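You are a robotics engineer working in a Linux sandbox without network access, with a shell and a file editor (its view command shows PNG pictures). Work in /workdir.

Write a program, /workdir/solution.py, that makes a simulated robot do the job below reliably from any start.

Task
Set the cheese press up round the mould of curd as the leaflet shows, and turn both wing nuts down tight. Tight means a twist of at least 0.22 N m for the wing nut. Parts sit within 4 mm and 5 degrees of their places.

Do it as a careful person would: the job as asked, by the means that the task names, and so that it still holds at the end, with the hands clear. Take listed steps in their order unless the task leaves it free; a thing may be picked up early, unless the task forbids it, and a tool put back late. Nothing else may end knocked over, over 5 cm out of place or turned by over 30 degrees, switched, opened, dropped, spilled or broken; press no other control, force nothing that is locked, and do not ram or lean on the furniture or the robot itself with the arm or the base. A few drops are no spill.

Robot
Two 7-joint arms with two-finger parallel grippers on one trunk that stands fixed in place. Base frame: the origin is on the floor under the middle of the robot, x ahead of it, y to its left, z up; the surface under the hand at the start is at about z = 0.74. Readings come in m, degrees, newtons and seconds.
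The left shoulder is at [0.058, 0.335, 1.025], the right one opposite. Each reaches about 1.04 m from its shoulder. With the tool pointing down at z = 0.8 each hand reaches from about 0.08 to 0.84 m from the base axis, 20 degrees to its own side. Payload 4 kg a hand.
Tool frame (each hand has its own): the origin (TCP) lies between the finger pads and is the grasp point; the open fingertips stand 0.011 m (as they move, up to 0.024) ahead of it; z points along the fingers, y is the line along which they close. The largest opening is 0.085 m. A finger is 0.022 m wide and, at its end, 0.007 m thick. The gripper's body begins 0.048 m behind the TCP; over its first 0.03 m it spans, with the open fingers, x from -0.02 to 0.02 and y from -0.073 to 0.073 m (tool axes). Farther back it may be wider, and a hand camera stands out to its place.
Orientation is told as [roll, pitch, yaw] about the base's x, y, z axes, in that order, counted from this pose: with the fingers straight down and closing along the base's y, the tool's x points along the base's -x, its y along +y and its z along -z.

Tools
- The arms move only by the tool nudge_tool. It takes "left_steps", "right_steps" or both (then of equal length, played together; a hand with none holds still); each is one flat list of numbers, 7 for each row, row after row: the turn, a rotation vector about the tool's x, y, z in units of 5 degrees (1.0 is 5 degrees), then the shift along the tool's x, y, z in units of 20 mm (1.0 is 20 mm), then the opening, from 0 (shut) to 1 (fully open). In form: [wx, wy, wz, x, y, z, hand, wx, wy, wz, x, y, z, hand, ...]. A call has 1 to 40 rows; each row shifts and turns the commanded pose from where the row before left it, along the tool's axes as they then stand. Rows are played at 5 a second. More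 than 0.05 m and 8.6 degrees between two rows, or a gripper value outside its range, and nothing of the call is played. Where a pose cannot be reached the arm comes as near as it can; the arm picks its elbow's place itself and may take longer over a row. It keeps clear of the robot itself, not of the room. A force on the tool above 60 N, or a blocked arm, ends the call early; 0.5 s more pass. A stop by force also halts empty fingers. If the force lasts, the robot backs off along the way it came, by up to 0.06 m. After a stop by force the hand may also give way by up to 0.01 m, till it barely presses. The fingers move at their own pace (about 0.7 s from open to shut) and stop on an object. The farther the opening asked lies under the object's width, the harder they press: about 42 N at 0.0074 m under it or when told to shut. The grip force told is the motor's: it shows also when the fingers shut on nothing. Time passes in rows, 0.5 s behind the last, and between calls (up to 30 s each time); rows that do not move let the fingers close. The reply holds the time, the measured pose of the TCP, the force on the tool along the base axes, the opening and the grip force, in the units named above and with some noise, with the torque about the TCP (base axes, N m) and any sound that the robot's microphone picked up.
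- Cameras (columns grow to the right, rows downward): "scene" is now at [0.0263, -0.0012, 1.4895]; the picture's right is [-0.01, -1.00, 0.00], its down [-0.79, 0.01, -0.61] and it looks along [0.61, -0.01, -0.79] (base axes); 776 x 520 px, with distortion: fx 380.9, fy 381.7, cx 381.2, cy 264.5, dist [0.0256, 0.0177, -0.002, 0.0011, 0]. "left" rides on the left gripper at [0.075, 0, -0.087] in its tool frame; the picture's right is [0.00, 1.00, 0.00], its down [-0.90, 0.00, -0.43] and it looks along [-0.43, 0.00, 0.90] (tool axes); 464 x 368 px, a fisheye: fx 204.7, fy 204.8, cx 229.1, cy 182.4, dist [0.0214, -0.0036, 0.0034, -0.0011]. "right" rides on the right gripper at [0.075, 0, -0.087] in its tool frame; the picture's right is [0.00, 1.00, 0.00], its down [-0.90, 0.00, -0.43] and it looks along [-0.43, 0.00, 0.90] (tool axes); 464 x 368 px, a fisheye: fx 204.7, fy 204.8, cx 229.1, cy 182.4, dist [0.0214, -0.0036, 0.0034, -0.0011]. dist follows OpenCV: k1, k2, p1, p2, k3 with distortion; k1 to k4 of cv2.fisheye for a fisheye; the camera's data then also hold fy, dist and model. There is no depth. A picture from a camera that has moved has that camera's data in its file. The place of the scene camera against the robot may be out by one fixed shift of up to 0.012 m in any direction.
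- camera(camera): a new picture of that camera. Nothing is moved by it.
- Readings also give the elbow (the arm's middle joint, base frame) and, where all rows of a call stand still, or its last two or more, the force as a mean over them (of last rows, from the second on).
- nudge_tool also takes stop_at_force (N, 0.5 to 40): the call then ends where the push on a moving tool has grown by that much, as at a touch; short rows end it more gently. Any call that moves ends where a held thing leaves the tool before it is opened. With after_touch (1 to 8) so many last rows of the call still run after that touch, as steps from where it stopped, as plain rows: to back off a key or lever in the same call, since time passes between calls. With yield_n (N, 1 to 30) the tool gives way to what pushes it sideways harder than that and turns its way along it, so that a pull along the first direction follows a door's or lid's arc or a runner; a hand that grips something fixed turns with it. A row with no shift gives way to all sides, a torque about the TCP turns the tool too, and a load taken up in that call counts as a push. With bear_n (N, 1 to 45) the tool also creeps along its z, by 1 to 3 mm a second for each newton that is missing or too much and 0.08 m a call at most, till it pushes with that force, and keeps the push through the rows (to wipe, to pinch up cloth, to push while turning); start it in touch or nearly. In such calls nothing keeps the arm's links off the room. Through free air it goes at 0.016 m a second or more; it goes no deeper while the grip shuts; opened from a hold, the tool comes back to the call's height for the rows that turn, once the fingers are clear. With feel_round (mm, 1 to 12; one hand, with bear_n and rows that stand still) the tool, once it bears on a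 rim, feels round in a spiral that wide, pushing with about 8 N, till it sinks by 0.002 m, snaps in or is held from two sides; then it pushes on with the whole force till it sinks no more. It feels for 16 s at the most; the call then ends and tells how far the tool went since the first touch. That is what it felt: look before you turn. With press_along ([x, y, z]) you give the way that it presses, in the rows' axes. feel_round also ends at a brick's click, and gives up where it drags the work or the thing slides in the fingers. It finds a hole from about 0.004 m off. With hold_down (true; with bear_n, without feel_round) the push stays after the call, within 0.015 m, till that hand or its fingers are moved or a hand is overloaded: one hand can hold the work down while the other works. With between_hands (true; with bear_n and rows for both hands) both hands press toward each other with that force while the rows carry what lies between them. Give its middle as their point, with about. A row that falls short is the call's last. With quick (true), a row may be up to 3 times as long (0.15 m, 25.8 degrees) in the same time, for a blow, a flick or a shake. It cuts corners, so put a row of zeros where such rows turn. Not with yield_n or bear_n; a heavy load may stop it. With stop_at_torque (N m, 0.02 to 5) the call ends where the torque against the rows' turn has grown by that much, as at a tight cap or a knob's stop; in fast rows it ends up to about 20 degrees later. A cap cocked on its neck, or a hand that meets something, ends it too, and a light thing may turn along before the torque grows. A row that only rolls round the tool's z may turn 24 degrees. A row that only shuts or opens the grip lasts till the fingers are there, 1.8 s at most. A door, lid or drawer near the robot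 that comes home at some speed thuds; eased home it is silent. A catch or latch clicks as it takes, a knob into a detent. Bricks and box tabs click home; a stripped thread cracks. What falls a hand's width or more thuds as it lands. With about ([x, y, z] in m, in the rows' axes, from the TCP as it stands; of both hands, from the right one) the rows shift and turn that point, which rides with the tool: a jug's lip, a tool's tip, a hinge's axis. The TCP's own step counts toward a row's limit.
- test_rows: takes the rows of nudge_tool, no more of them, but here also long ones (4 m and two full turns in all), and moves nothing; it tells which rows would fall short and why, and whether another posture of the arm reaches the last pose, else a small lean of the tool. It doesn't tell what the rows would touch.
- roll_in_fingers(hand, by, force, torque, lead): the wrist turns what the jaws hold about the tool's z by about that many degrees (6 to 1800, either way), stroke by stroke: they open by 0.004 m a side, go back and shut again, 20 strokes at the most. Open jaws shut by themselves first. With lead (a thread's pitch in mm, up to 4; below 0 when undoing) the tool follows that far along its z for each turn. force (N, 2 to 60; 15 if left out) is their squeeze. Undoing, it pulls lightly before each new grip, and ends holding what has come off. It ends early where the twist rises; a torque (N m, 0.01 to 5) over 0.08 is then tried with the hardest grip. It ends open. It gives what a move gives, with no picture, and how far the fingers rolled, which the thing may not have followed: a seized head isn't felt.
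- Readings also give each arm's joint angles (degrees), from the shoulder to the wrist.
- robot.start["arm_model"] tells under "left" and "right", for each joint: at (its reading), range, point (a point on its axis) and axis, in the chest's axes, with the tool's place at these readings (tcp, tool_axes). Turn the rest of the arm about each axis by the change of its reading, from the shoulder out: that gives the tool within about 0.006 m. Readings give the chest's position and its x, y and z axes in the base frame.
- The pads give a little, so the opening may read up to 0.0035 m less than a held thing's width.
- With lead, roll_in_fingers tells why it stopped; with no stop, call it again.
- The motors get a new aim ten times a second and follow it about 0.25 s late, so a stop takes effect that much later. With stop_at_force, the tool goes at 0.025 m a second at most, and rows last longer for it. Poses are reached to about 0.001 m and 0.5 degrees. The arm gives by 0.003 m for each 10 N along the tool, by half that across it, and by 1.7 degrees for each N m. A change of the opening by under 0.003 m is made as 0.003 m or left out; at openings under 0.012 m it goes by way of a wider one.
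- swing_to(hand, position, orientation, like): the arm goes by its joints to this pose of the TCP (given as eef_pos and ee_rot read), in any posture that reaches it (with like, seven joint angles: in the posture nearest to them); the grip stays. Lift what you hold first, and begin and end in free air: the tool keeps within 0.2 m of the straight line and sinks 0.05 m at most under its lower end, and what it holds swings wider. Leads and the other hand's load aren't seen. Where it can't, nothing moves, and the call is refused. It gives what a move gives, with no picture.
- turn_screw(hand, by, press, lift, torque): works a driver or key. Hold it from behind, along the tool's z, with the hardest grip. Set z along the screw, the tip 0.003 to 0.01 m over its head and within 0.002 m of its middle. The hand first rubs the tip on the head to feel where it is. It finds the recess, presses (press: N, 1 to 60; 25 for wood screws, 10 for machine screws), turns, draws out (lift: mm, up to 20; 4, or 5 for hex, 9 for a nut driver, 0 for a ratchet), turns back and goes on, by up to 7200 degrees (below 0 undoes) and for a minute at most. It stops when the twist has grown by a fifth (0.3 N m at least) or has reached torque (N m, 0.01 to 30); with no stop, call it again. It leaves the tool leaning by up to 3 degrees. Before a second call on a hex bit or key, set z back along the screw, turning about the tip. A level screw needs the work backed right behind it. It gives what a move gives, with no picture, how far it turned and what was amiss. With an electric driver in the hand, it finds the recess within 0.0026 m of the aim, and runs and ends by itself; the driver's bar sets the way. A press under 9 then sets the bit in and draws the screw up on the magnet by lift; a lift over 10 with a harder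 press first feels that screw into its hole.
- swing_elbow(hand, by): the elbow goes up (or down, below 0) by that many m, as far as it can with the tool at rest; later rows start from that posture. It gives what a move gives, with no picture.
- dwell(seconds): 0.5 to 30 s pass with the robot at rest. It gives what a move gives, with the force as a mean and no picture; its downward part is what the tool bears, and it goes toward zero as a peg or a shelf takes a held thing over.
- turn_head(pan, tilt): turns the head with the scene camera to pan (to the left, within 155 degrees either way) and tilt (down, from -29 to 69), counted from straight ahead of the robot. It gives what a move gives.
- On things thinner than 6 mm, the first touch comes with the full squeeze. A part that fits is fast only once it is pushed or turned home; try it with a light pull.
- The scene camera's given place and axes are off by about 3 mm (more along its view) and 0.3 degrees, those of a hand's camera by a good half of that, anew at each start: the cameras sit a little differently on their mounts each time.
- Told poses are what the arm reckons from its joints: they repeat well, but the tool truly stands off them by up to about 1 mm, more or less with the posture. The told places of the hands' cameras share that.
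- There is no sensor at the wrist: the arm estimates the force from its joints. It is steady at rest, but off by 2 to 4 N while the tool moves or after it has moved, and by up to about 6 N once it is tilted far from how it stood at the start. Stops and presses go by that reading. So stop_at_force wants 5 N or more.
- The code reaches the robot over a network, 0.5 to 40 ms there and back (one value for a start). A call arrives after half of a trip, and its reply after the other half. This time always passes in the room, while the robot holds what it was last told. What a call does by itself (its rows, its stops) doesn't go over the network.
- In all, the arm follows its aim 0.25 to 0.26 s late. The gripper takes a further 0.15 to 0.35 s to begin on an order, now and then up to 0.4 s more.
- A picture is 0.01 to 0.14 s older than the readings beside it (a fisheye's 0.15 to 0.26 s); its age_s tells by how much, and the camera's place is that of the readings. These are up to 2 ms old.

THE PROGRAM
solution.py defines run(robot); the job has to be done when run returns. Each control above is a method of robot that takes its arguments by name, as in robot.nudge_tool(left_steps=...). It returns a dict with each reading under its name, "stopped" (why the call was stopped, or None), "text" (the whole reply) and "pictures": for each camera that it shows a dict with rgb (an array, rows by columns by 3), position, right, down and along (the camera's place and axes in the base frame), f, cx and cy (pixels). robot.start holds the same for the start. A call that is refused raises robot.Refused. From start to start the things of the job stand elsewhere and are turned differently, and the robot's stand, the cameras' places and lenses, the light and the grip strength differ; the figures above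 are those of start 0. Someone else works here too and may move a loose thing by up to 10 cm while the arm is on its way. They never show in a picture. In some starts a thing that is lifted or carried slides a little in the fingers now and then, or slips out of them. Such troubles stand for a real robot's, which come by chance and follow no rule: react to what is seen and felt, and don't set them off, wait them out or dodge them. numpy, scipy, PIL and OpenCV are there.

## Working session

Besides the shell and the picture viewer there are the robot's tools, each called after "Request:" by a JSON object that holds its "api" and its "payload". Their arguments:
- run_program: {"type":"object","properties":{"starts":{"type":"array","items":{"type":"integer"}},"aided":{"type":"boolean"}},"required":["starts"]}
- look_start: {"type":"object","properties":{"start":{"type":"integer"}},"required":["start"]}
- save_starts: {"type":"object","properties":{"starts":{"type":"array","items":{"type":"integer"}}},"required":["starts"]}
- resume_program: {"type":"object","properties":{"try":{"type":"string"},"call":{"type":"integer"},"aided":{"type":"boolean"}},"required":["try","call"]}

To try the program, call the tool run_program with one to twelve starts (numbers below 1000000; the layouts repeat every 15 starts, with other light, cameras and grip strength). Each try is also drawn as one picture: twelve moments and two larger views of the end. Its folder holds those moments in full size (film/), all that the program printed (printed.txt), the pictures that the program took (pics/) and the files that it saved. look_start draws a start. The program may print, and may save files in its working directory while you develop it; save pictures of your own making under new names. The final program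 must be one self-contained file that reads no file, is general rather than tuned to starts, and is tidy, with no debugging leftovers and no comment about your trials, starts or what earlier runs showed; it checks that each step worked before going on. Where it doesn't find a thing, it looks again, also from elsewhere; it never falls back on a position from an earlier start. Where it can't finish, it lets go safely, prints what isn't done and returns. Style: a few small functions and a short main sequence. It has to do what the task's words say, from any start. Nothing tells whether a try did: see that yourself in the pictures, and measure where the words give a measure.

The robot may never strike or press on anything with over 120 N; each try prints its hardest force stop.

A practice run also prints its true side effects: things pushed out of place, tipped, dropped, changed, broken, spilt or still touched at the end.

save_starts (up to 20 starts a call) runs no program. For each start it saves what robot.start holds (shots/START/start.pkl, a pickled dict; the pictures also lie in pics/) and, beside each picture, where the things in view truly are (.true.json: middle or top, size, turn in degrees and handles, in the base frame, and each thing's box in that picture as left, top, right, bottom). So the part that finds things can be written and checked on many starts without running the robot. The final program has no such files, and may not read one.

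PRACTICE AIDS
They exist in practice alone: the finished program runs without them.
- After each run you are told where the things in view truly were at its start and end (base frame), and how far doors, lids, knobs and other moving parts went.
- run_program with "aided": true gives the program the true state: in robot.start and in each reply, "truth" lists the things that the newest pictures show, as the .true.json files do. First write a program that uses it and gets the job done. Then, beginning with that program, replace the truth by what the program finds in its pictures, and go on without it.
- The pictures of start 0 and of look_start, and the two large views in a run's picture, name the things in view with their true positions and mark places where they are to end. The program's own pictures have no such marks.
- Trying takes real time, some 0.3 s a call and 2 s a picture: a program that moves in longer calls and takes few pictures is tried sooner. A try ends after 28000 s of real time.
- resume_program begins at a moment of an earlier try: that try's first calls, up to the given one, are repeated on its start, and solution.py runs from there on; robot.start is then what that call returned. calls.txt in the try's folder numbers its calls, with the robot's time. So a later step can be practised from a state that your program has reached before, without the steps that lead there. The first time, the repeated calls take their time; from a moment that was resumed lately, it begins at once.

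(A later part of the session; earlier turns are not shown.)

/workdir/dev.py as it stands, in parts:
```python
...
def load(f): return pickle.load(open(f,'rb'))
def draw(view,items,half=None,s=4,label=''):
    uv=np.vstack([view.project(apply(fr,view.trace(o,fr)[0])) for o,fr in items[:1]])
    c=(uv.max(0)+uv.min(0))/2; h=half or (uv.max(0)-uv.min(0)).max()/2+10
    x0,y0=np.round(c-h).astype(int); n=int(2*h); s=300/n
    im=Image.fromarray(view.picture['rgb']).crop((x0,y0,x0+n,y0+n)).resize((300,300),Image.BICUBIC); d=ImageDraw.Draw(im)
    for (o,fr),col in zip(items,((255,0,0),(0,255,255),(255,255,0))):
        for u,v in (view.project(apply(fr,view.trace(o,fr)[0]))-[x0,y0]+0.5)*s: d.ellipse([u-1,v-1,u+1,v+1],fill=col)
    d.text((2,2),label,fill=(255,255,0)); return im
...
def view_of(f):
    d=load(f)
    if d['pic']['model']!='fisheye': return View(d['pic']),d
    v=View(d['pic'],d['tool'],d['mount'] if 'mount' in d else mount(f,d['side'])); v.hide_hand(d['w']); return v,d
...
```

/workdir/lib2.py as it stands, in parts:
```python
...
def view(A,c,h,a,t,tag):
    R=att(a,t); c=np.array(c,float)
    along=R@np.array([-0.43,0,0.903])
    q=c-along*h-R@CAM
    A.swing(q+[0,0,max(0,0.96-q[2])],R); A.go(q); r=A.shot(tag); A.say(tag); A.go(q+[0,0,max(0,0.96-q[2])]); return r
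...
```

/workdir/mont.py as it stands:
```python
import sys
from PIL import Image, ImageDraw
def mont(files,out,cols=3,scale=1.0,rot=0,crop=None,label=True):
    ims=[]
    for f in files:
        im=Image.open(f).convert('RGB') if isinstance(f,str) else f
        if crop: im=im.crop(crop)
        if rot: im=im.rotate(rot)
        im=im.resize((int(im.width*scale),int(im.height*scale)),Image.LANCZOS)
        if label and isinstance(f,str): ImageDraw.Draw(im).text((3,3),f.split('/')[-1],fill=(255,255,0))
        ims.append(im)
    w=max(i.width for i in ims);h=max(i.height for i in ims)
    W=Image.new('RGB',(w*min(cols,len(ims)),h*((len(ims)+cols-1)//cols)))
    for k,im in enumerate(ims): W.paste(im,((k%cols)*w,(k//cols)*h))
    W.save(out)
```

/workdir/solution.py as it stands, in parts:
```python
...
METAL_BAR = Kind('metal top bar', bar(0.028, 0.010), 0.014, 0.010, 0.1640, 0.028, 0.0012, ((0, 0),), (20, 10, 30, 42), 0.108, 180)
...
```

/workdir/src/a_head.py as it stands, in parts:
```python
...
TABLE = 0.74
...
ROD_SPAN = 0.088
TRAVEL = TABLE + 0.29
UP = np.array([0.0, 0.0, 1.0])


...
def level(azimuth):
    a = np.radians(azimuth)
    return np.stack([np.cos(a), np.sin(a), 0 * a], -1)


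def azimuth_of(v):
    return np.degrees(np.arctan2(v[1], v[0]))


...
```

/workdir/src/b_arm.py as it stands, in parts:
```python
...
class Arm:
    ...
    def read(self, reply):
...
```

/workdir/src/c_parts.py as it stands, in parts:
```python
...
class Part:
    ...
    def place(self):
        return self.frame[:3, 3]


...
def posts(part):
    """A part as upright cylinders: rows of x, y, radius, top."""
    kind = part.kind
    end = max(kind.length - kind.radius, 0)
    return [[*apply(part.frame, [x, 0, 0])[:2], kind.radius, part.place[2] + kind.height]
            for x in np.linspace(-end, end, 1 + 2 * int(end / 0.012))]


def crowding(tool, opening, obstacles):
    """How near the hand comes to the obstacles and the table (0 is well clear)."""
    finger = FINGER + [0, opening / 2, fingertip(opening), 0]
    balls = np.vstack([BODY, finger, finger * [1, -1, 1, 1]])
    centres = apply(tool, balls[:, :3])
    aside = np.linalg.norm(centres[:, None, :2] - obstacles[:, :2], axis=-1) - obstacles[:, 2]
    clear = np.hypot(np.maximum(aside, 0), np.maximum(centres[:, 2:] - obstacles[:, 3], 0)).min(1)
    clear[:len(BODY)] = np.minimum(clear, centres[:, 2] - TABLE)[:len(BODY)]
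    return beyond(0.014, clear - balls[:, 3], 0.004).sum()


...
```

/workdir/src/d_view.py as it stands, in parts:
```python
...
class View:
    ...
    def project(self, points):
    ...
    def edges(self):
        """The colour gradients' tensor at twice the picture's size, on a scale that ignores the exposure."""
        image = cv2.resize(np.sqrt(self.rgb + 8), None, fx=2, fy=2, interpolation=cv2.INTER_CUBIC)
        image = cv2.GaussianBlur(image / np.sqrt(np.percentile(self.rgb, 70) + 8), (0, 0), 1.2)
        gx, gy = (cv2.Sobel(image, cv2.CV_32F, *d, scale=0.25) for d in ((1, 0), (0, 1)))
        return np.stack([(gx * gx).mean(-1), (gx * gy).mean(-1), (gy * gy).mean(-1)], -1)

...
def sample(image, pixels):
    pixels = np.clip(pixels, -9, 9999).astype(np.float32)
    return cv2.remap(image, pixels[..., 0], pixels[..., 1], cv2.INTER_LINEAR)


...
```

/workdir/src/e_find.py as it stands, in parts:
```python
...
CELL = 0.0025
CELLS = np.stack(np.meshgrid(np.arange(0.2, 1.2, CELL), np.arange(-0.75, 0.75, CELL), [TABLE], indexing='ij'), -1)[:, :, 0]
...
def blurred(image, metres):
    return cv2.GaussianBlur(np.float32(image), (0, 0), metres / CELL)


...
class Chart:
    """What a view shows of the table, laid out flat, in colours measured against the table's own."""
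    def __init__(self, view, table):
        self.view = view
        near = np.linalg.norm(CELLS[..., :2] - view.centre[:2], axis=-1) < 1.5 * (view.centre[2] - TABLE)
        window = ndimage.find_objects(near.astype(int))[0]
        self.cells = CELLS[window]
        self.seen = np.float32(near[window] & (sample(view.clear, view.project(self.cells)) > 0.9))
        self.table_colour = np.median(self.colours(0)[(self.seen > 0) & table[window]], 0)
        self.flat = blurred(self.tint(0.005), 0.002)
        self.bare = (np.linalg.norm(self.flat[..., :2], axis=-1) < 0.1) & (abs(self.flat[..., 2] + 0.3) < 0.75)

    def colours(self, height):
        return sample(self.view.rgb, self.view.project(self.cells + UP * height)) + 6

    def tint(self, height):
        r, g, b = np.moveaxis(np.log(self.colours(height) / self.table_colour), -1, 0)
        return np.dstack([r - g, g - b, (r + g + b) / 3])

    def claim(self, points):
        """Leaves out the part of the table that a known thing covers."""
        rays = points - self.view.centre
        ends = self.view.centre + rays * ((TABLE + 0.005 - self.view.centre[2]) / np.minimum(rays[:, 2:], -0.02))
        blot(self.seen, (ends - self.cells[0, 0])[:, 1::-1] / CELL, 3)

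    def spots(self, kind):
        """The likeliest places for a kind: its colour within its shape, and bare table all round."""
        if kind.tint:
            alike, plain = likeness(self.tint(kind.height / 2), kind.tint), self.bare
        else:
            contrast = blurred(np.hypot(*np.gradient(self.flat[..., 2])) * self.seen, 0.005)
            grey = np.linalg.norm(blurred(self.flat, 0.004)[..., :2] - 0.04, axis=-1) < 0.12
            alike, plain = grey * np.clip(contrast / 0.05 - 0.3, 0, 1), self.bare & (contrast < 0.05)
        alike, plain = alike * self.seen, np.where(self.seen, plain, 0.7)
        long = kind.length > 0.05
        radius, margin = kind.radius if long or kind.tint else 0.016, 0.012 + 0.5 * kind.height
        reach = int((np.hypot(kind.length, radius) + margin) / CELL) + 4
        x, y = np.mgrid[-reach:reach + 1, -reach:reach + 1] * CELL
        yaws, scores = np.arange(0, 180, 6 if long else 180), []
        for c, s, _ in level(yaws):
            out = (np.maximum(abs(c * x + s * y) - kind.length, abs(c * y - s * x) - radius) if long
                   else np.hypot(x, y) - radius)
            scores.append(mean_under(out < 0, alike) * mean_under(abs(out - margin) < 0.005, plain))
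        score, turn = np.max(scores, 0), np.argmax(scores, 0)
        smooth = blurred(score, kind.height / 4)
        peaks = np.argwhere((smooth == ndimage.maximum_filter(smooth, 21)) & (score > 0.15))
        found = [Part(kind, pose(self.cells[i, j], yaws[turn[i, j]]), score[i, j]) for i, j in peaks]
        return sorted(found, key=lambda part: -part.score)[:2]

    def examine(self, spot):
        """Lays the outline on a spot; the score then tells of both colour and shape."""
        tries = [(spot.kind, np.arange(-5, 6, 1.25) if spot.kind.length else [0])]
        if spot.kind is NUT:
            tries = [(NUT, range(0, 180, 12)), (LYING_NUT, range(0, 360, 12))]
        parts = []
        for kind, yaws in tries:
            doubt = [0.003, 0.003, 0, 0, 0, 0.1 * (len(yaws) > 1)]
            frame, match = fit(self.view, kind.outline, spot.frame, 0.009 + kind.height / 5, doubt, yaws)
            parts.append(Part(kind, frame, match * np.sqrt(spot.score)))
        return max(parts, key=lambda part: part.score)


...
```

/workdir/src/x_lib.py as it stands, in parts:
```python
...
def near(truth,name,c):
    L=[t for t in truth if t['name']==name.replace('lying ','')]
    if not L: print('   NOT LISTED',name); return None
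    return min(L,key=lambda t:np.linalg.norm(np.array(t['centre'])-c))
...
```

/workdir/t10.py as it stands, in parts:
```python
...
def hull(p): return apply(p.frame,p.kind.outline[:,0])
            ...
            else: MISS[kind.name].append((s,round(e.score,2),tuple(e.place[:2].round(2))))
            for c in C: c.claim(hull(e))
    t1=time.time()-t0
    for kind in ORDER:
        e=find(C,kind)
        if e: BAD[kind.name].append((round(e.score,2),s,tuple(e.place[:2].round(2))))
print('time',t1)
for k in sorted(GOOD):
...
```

```bash
cd /workdir; python3 - <<'E'
s=open('src/e_find.py').read()
s=s.replace("np.arange(-5, 6, 1.25) if spot.kind.length","np.arange(-9, 10, 1.5) if spot.kind.length")
s=s.replace("        return sample(self.view.rgb, self.view.project(self.cells + UP * height)) + 6","        return blurred(sample(self.view.rgb, self.view.project(self.cells + UP * height)), 0.0015) + 6")
s=s.replace("self.flat = blurred(self.tint(0.005), 0.002)","self.flat = self.tint(0.005)")
s=s.replace('''    def spots(''','''    def tall_things(self, base):
        """Large bright things behind the press, such as the leaflet, as posts that rise away from their edges."""
        offset = self.cells - base[:3, 3]
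        bright = (self.flat[..., 2] > 0.25) & (self.seen > 0) & (offset[..., 0] > 0.08)
        depth = ndimage.distance_transform_edt(blurred(bright, 0.006) > 0.45) * CELL
        depth *= ndimage.maximum_filter(depth, 25) > 0.02
        chosen = ((depth > 0) & (depth < 0.12) & (abs(offset[..., 1]) < SIDE_ROOM))[::6, ::6]
        places, depth = self.cells[::6, ::6][chosen], depth[::6, ::6][chosen]
        return np.column_stack([places[:, :2], 0.008 + 0 * depth, np.minimum(TABLE + 0.04 + 4 * depth, TABLE + 0.27)])

    def spots(''')
open('src/e_find.py','w').write(s)
s=open('src/a_head.py').read()
s=s.replace("TRAVEL = TABLE + 0.29\n","TRAVEL = TABLE + 0.29\nSIDE_ROOM = 0.62\n")
open('src/a_head.py','w').write(s)
s=open('src/c_parts.py').read()
s=s.replace('''def crowding(''','''def bulk(part):
    """Points whose hull holds a part."""
    return np.array([[x, y, z] + radius * out for x, y, radius, top in posts(part) for z in (part.place[2], top)
                     for out in level(np.arange(0, 360, 30))])


def crowding(''')
open('src/c_parts.py','w').write(s)
s=open('t10.py').read()
s=s.replace("for c in C: c.claim(hull(e))","for c in C: c.claim(bulk(e))")
s=s.replace("    t1=time.time()-t0\n","""    t1=time.time()-t0
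    O=C[0].tall_things(base.frame); im=np.clip(C[0].colours(0),0,255).astype('uint8'); im[C[0].seen==0]//=2
    for x,y,r,z in O: cv2.circle(im,(int((y-C[0].cells[0,0,1])/CELL),int((x-C[0].cells[0,0,0])/CELL)),1,(255,int((z-TABLE)*900),0),-1)
    Image.fromarray(im[::-1,::-1]).save(f'pics/o{s}.png')
""")
open('t10.py','w').write(s)
E
export OMP_NUM_THREADS=1; (python3 t10.py 15 21 > o1.txt 2>&1 & python3 t10.py 21 27 > o2.txt 2>&1; wait); cat o1.txt o2.txt | sed 's/np.float..(\([-0-9.]*\))/\1/g'; python3 -c "
from mont import mont; from PIL import Image
mont([Image.open(f'pics/o{s}.png').resize((480,320)) for s in range(15,27)],'pics/a.png',4)"
```

```text
time 10.862445592880249
brass collar 12 score [0.46 0.52 0.59] err [2. 7.] yaw [0. 0. 0.] bad [(0.18, 20, (0.98, 0.01)), (0.17, 16, (0.93, 0.05)), (0.17, 15, (0.88, 0.19))] miss []
cheese mould 6 score [0.59 0.59 0.62] err [3. 4.] yaw [0. 0. 0.] bad [(0.29, 19, (0.98, -0.58)), (0.29, 18, (0.97, -0.52)), (0.26, 17, (0.98, -0.6))] miss []
metal bar 6 score [0.3  0.58 0.6 ] err [ 2. 10.] yaw [0. 0. 7.] bad [(0.28, 16, (0.87, 0.11)), (0.28, 15, (0.82, 0.17)), (0.27, 19, (0.85, 0.05))] miss []
pressing disc 6 score [0.57 0.59 0.6 ] err [2. 7.] yaw [0. 0. 0.] bad [] miss []
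pusher block 6 score [0.57 0.59 0.59] err [2. 6.] yaw [0. 0. 0.] bad [] miss []
spring 12 score [0.27 0.35 0.36] err [2. 8.] yaw [0. 0. 0.] bad [(0.28, 15, (0.77, -0.43)), (0.16, 17, (0.58, -0.35)), (0.13, 16, (0.81, -0.24))] miss []
whey dish 6 score [0.5  0.53 0.53] err [4. 8.] yaw [0. 0. 0.] bad [] miss []
wing nut 12 score [0.55 0.57 0.63] err [3. 5.] yaw [1. 3. 4.] bad [(0.33, 20, (0.57, -0.59)), (0.33, 15, (1.09, 0.05)), (0.32, 18, (0.59, -0.61))] miss []
wooden bar 6 score [0.56 0.61 0.62] err [2. 5.] yaw [0. 0. 1.] bad [(0.19, 19, (0.86, 0.05)), (0.19, 18, (0.87, 0.15)), (0.19, 17, (0.88, 0.09))] miss []
time 10.898863554000854
brass collar 12 score [0.46 0.47 0.52] err [2. 4.] yaw [0. 0. 0.] bad [(0.18, 26, (0.8, 0.31)), (0.18, 21, (0.83, 0.11)), (0.17, 25, (0.9, 0.11))] miss []
cheese mould 6 score [0.58 0.59 0.62] err [2. 5.] yaw [0. 0. 0.] bad [(0.31, 21, (0.89, -0.59)), (0.28, 25, (0.98, -0.58)), (0.28, 24, (1.03, -0.42))] miss []
metal bar 6 score [0.33 0.5  0.62] err [2. 3.] yaw [0. 0. 6.] bad [(0.36, 24, (1.01, 0.21)), (0.28, 23, (0.77, 0.09)), (0.28, 21, (0.77, 0.15))] miss []
pressing disc 6 score [0.59 0.61 0.62] err [1. 3.] yaw [0. 0. 0.] bad [] miss []
pusher block 6 score [0.58 0.59 0.59] err [3. 7.] yaw [0. 0. 0.] bad [] miss []
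spring 12 score [0.3  0.33 0.36] err [2. 6.] yaw [0. 0. 0.] bad [] miss []
whey dish 6 score [0.51 0.52 0.54] err [4. 7.] yaw [0. 0. 0.] bad [] miss []
wing nut 12 score [0.48 0.57 0.62] err [2. 9.] yaw [2. 2. 4.] bad [(0.35, 26, (1.04, -0.07)), (0.32, 25, (0.58, -0.59)), (0.32, 24, (0.58, 0.6))] miss []
wooden bar 6 score [0.57 0.58 0.61] err [2. 4.] yaw [0. 0. 1.] bad [(0.22, 23, (0.29, -0.39)), (0.21, 21, (0.78, 0.16)), (0.2, 25, (0.88, 0.15))] miss []
```

View /workdir/pics/a.png

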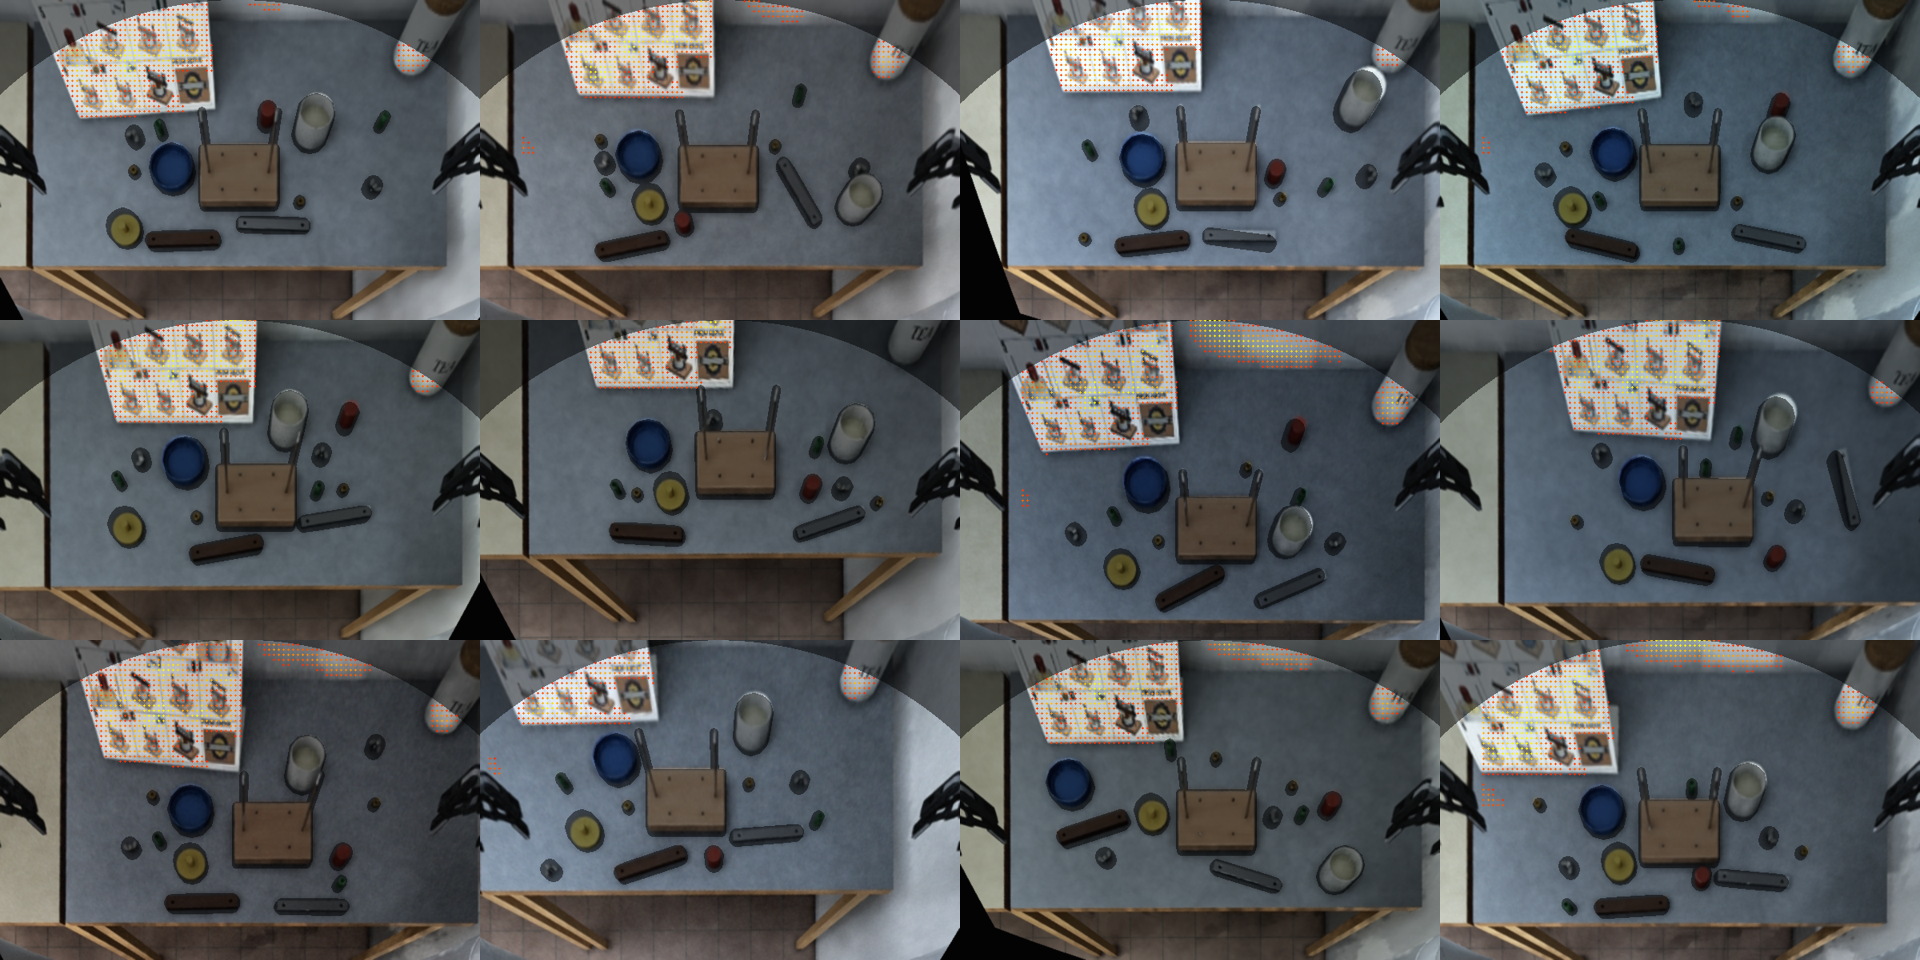

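```bash
cd /workdir; python3 - <<'E'
s=open('src/e_find.py').read()
s=s.replace("""        bright = (self.flat[..., 2] > 0.25) & (self.seen > 0) & (offset[..., 0] > 0.08)
        depth = ndimage.distance_transform_edt(blurred(bright, 0.006) > 0.45) * CELL
""","""        covered = ~self.bare & (self.flat[..., 2] > -0.6) & (self.seen > 0) & (offset[..., 0] > 0.08)
        depth = ndimage.distance_transform_edt(ndimage.binary_fill_holes(blurred(covered, 0.008) > 0.45)) * CELL
""").replace("< 1.5 * (view.centre","< 1.7 * (view.centre")
open('src/e_find.py','w').write(s)
E
cat > t11.py <<'E'
exec(open('dev.py').read())
table=(abs(CELLS[...,0]-0.62)<0.2)&(abs(CELLS[...,1])<0.45)
ims=[]
for s in (17,22):
    fs=sorted(glob.glob(f'runs/015_start{s}/v*.pkl')); T=sum([load(f)['truth'] for f in fs],[]); t=near(T,'metal top bar',np.zeros(3)); print(t)
    for f in fs:
        c=Chart(view_of(f)[0],table)
        for sp in c.spots(METAL_BAR):
            e=c.examine(sp); print(f[-14:],sp.place[:2],azimuth_of(sp.frame[:,0]),round(sp.score,2),e.place[:2],azimuth_of(e.frame[:,0]).round(1),round(e.score,2))
            if np.linalg.norm(e.place-t['centre'])<0.05: ims.append(draw(c.view,[(METAL_BAR.outline,e.frame)]))
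mont(ims,'pics/a.png',4)
E
python3 t11.py
```

```text
{'name': 'metal top bar', 'centre': [0.444, -0.121, 0.745], 'size': [0.216, 0.028, 0.01], 'yaw': -90.0, 'tilt': 0, 'foot_top_z': [0.74, 0.75]}
v001_scene.pkl [ 0.43 -0.12] 90.0 0.72 [ 0.4408 -0.1168] 81.3 0.26
v001_scene.pkl [ 0.6575 -0.6275] 156.0 0.57 [ 0.6544 -0.637 ] 148.1 0.18
/v002_over.pkl [ 0.4625 -0.145 ] 84.0 0.65 [ 0.4517 -0.142 ] 82.8 0.18
/v002_over.pkl [0.86   0.0875] 90.0 0.5 [0.8707 0.0869] 90.2 0.27
/v003_over.pkl [ 0.6675 -0.6875] 0.0 0.52 [ 0.6648 -0.6975] -3.7 0.17
/v003_over.pkl [ 0.93   -0.0075] 174.0 0.5 [0.9344 0.0045] -179.5 0.2
{'name': 'metal top bar', 'centre': [0.632, -0.509, 0.745], 'size': [0.216, 0.028, 0.01], 'yaw': -169.0, 'tilt': 0, 'foot_top_z': [0.74, 0.75]}
v001_scene.pkl [ 0.64 -0.5 ] 12.0 0.67 [ 0.6422 -0.5106] 17.4 0.33
v001_scene.pkl [ 0.68  -0.645] 156.0 0.57 [ 0.6748 -0.6445] 149.1 0.19
/v002_over.pkl [ 0.625 -0.495] 12.0 0.76 [ 0.6318 -0.509 ] 9.6 0.48
/v002_over.pkl [ 0.6025 -0.4325] 108.0 0.66 [ 0.5957 -0.4414] 109.9 0.21
/v003_over.pkl [ 0.625 -0.485] 12.0 0.65 [ 0.6308 -0.4945] 19.9 0.27
/v003_over.pkl [ 0.86  -0.105] 174.0 0.57 [ 0.8648 -0.0958] -178.0 0.21
```

View /workdir/pics/a.png

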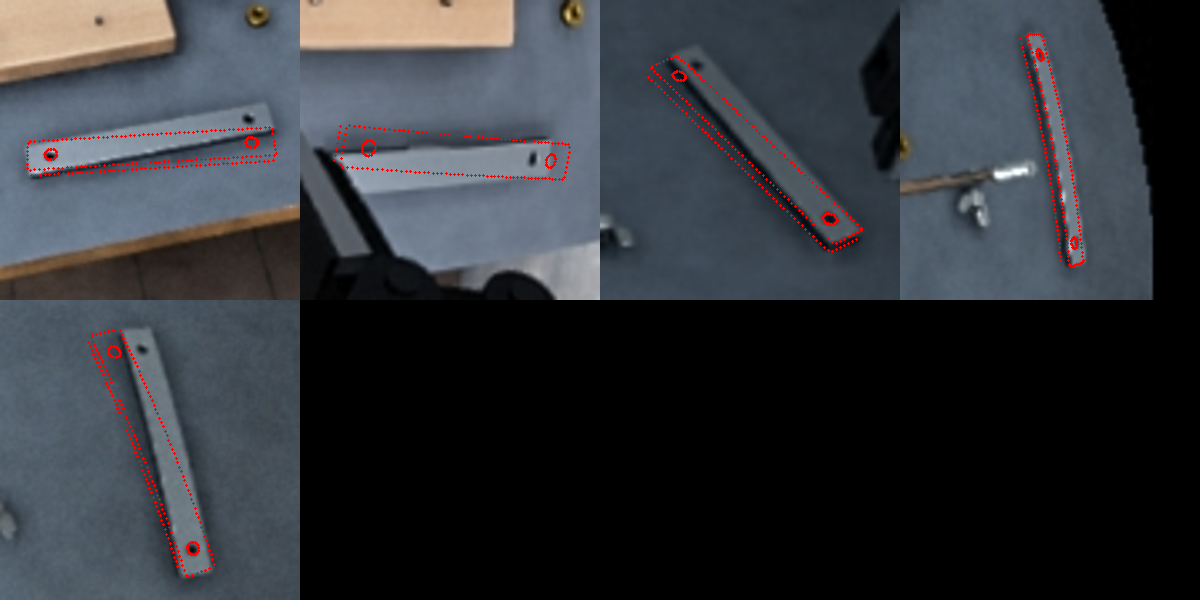

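```bash
cd /workdir && ls . src && wc -l src/*.py && cat src/a_head.py src/b_arm.py
```

```text
.:
cam.py
dev.py
g2.py
geo.py
lay.py
lib0.py
lib1.py
lib2.py
mont.py
o1.txt
o2.txt
pics
runs
shots
solution.py
src
start0
t1.py
t10.py
t11.py
t2.py
t3.py
t4.py
t5.py
t6.py
t7.py
t8.py
t9.py
tplan.py
vw.py

src:
a_head.py
b_arm.py
c0_outline.py
c_parts.py
d_view.py
e_find.py
x_aided.py
x_lib.py
x_nut.py
x_survey.py
   66 src/a_head.py
  155 src/b_arm.py
   54 src/c0_outline.py
  142 src/c_parts.py
  153 src/d_view.py
  102 src/e_find.py
  102 src/x_aided.py
   23 src/x_lib.py
   34 src/x_nut.py
    6 src/x_survey.py
  837 total
"""Sets the cheese press up round the mould and turns both wing nuts down tight."""
from dataclasses import dataclass
from functools import cached_property

import cv2
import numpy as np
from scipy import ndimage
from scipy.optimize import least_squares
from scipy.spatial.transform import Rotation

TABLE = 0.74
BOARD = TABLE + 0.030
ROD_TIP = TABLE + 0.196
ROD_SPAN = 0.088
TRAVEL = TABLE + 0.29
SIDE_ROOM = 0.62
UP = np.array([0.0, 0.0, 1.0])


class Trouble(Exception):
    """A step did not work."""


# ---------------------------------------------------------------- geometry

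def unit(v):
    return v / np.linalg.norm(v, axis=-1, keepdims=True)


def wrap(degrees):
    return (degrees + 180) % 360 - 180


def level(azimuth):
    a = np.radians(azimuth)
    return np.stack([np.cos(a), np.sin(a), 0 * a], -1)


def azimuth_of(v):
    return np.degrees(np.arctan2(v[1], v[0]))


def pose(position=(0, 0, 0), yaw=0.0, pitch=0.0):
    cy, sy, cp, sp = (f(np.radians(a)) for a in (yaw, pitch) for f in (np.cos, np.sin))
    return np.array([[cy * cp, -sy, cy * sp, position[0]],
                     [sy * cp, cy, sy * sp, position[1]],
                     [-sp, 0, cp, position[2]],
                     [0, 0, 0, 1]])


def tool_pose(position, heading, tilt):
    """The fingers point down and lean by tilt towards heading; they close level, across it."""
    return pose(position, heading + 180, tilt + 180)


def shifted(frame, by):
    return pose(by) @ frame


def apply(frame, points):
    return np.asarray(points) @ frame[:3, :3].T + frame[:3, 3]


def fingertip(opening):
    """How far the fingertips stand ahead of the TCP."""
    return np.sqrt(0.0575 ** 2 - (opening / 2 - 0.0055) ** 2) - 0.033


# ---------------------------------------------------------------- arms

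UPPER_ARM, FOREARM, HAND = 0.4208, 0.3144, 0.3095
DOWN = np.diag([-1.0, 1.0, -1.0])
OPEN = 0.085
SWIVELS = np.radians(np.arange(-60, 61, 10))


def euler_zyz(m):
    return np.degrees([np.arctan2(m[:, 1, 2], m[:, 0, 2]), np.arccos(np.clip(m[:, 2, 2], -1, 1)),
                       np.arctan2(m[:, 2, 1], -m[:, 2, 0])]).T


def beyond(value, limit, scale):
    return (np.maximum(value - limit, 0) / scale) ** 2


class Arm:
    """One arm: its kinematics, its last readings and the pose that it was last told."""

    def __init__(self, robot, name):
        self.robot, self.name = robot, name
        self.side = 1 if name == 'left' else -1
        self.shoulder = np.array([0.058, 0.335 * self.side, 1.025])
        self.mount_error = np.zeros(6)
        self.read(robot.start)
        self.aim, self.opening = self.pose, min(self.width, OPEN)

    def read(self, reply):
        self.reply = reply
        self.pose = pose(reply[self.name + '_eef_pos'])
        self.pose[:3, :3] = Rotation.from_euler('xyz', reply[self.name + '_ee_rot'], degrees=True).as_matrix() @ DOWN
        self.joints = np.array(reply[self.name + '_joint angles'])
        self.width = reply[self.name + '_grip_width']
        self.force = np.array(reply[self.name + '_force'])
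        self.moment = np.array(reply[self.name + '_moment'])
        if reply['stopped']:
            self.aim = self.pose
        return reply['stopped']

    def wrist(self, tool):
        return tool[:3, 3] - HAND * tool[:3, 2] - self.shoulder

    def postures(self, tool):
        """Joint angles and elbow places, one for each swivel of the elbow."""
        wrist = self.wrist(tool)
        reach = np.clip(np.linalg.norm(wrist), 0.2, UPPER_ARM + FOREARM - 0.001)
        out = unit(wrist)
        up = unit(UP - out * out[2])
        along = (reach ** 2 + UPPER_ARM ** 2 - FOREARM ** 2) / (2 * reach)
        elbow = along * out + np.sqrt(UPPER_ARM ** 2 - along ** 2) * (
            np.outer(np.cos(SWIVELS), up) + np.outer(np.sin(SWIVELS), self.side * np.cross(up, out)))
        upper, fore = unit(elbow), unit(reach * out - elbow)
        hinge = unit(np.cross(upper, fore))
        first, second = (np.stack([np.cross(hinge, link), hinge, link], -1) for link in (upper, fore))
        bend = np.degrees(np.arccos(np.sum(upper * fore, -1)))
        hand = second.transpose(0, 2, 1) @ tool[:3, :3] @ np.diag([-1, -1, 1])
        signs = [-self.side, 1, self.side, 1, self.side, 1, self.side]
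        return np.column_stack([euler_zyz(first), bend, euler_zyz(hand)]) * signs, elbow + self.shoulder

    def best_posture(self, tool):
        """The easiest posture for a tool pose, and how awkward it is (0 is easy)."""
        j, elbow = self.postures(tool)
        cost = ((SWIVELS / 0.52) ** 2 + beyond(35, j[:, 5], 10) + beyond(j[:, 5], 100, 5)
                + beyond(abs(j[:, 6]), 110, 15) + beyond(abs(j[:, 4]), 100, 15) + beyond(15, j[:, 1], 8)
                + beyond(j[:, 3], 125, 5) + beyond(abs(j[:, 0]), 80, 20)
                + beyond(elbow[:, 1] * self.side, 0.42, 0.03)
                + beyond(np.linalg.norm(self.wrist(tool)), 0.70, 0.008))
        return j[cost.argmin()], cost.min()

    def forward(self, j):
        s = self.side
        upper = Rotation.from_euler('ZYZ', [-s * j[0], j[1], s * j[2]], degrees=True)
        fore = upper * Rotation.from_euler('y', j[3], degrees=True)
        hand = fore * Rotation.from_euler('ZYZ', [s * j[4], j[5], s * j[6] + 180], degrees=True)
        links = UPPER_ARM * upper.apply(UP) + FOREARM * fore.apply(UP) + HAND * hand.apply(UP)
        return self.shoulder + links, hand.as_matrix()

    def lifted(self, tool):
        """The tool at travel height, drawn in as far as the arm's reach needs."""
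        tool = shifted(tool, UP * max(0.0, TRAVEL - tool[2, 3]))
        while np.linalg.norm(self.wrist(tool)) > 0.71:
            tool = shifted(tool, -0.005 * level(azimuth_of(self.wrist(tool))))
        return tool

    def coordinates(self, tool):
        """Position, heading and tilt, the heading counted on from the line of the arm."""
        line = azimuth_of(tool[:3, 3] - self.shoulder)
        heading = line + wrap(azimuth_of(tool[:3, 1]) + 90 - line)
        return np.r_[tool[:3, 3], heading, np.degrees(np.arctan2(tool[:3, 2] @ level(heading), -tool[2, 2]))]

    def route(self, start, end, depth=3):
        """Splits a joint move between two (coordinates, joints) until it stays near the straight line."""
        middle, joints = (start[0] + end[0]) / 2, (start[1] + end[1]) / 2
        tool = self.lifted(tool_pose(middle[:3], *middle[3:]))
        position, axes = self.forward(joints)
        off = position - tool[:3, 3]
        if not depth or (np.linalg.norm(off) < 0.06 and off[2] > -0.015 and axes[2] @ tool[2, :3] > 0.994):
            return [end]
        j = self.postures(tool)[0]
        j = np.vstack([j, wrap(j * [1, -1, 1, 1, 1, 1, 1] + [180, 0, 180, 0, 0, 0, 0])])
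        j = np.vstack([j, wrap(j * [1, 1, 1, 1, 1, -1, 1] + [0, 0, 0, 0, 180, 0, 180])])
        cost = np.sum((j - joints) ** 2, 1) + 1e5 * ((abs(j[:, 5]) > 115) | (abs(j).max(1) > 173))
        half = np.r_[tool[:3, 3], middle[3:]], j[cost.argmin()]
        return self.route(start, half, depth - 1) + self.route(half, end, depth - 1)

    def swing(self, tool, joints):
        turn = Rotation.from_matrix(tool[:3, :3] @ DOWN).as_euler('xyz', degrees=True)
        reply = self.robot.swing_to(hand=self.name, position=tool[:3, 3].tolist(), orientation=turn.tolist(),
                                    like=joints.tolist())
        self.aim = tool
        if self.read(reply):
            raise Trouble(f'the {self.name} arm was stopped on its way')

    def travel(self, tool):
        """Goes up, over at travel height, and down to a pose."""
        if self.aim[2, 3] < TRAVEL - 0.02:
            self.move(self.lifted(self.aim))
        over = self.lifted(tool)
        start = self.coordinates(self.aim), self.joints
        for place, joints in self.route(start, (self.coordinates(over), self.best_posture(over)[0])):
            self.swing(tool_pose(place[:3], *place[3:]), joints)
        self.move(tool)

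    def play(self, rows, **options):
        steps = {self.name + '_steps': [float(v) for row in rows for v in [*row, self.opening / OPEN]]}
        return self.read(self.robot.nudge_tool(**steps, **options))

    def move(self, tool, step=0.04, turn=8.0, **options):
        """Goes straight to a pose; tells whether it was stopped."""
        axes, shift = self.aim[:3, :3], tool[:3, 3] - self.aim[:3, 3]
        spin = Rotation.from_matrix(axes.T @ tool[:3, :3]).as_rotvec(degrees=True)
        count = int(np.clip(np.ceil(max(np.linalg.norm(shift) / step, np.linalg.norm(spin) / turn)), 1, 40))
        turned = Rotation.from_rotvec(np.outer(np.arange(count) / count, spin), degrees=True)
        self.aim = tool
        return self.play([np.r_[spin / count / 5, s / count / 0.02] for s in turned.inv().apply(axes.T @ shift)],
                         **options)

    def settle(self, tool):
        """Goes to a pose and takes out what the joints leave over."""
        self.move(tool)
        for _ in range(3):
            error = tool[:3, 3] - self.pose[:3, 3]
            if np.linalg.norm(error[:2]) < 0.0003:
                break
            self.move(shifted(self.aim, 0.8 * error))

    def grip(self, opening):
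        self.opening = opening
        self.play([np.zeros(6)])

    def park(self):
        self.travel(tool_pose([0.36, 0.42 * self.side, TRAVEL], 15 * self.side, 0))
```

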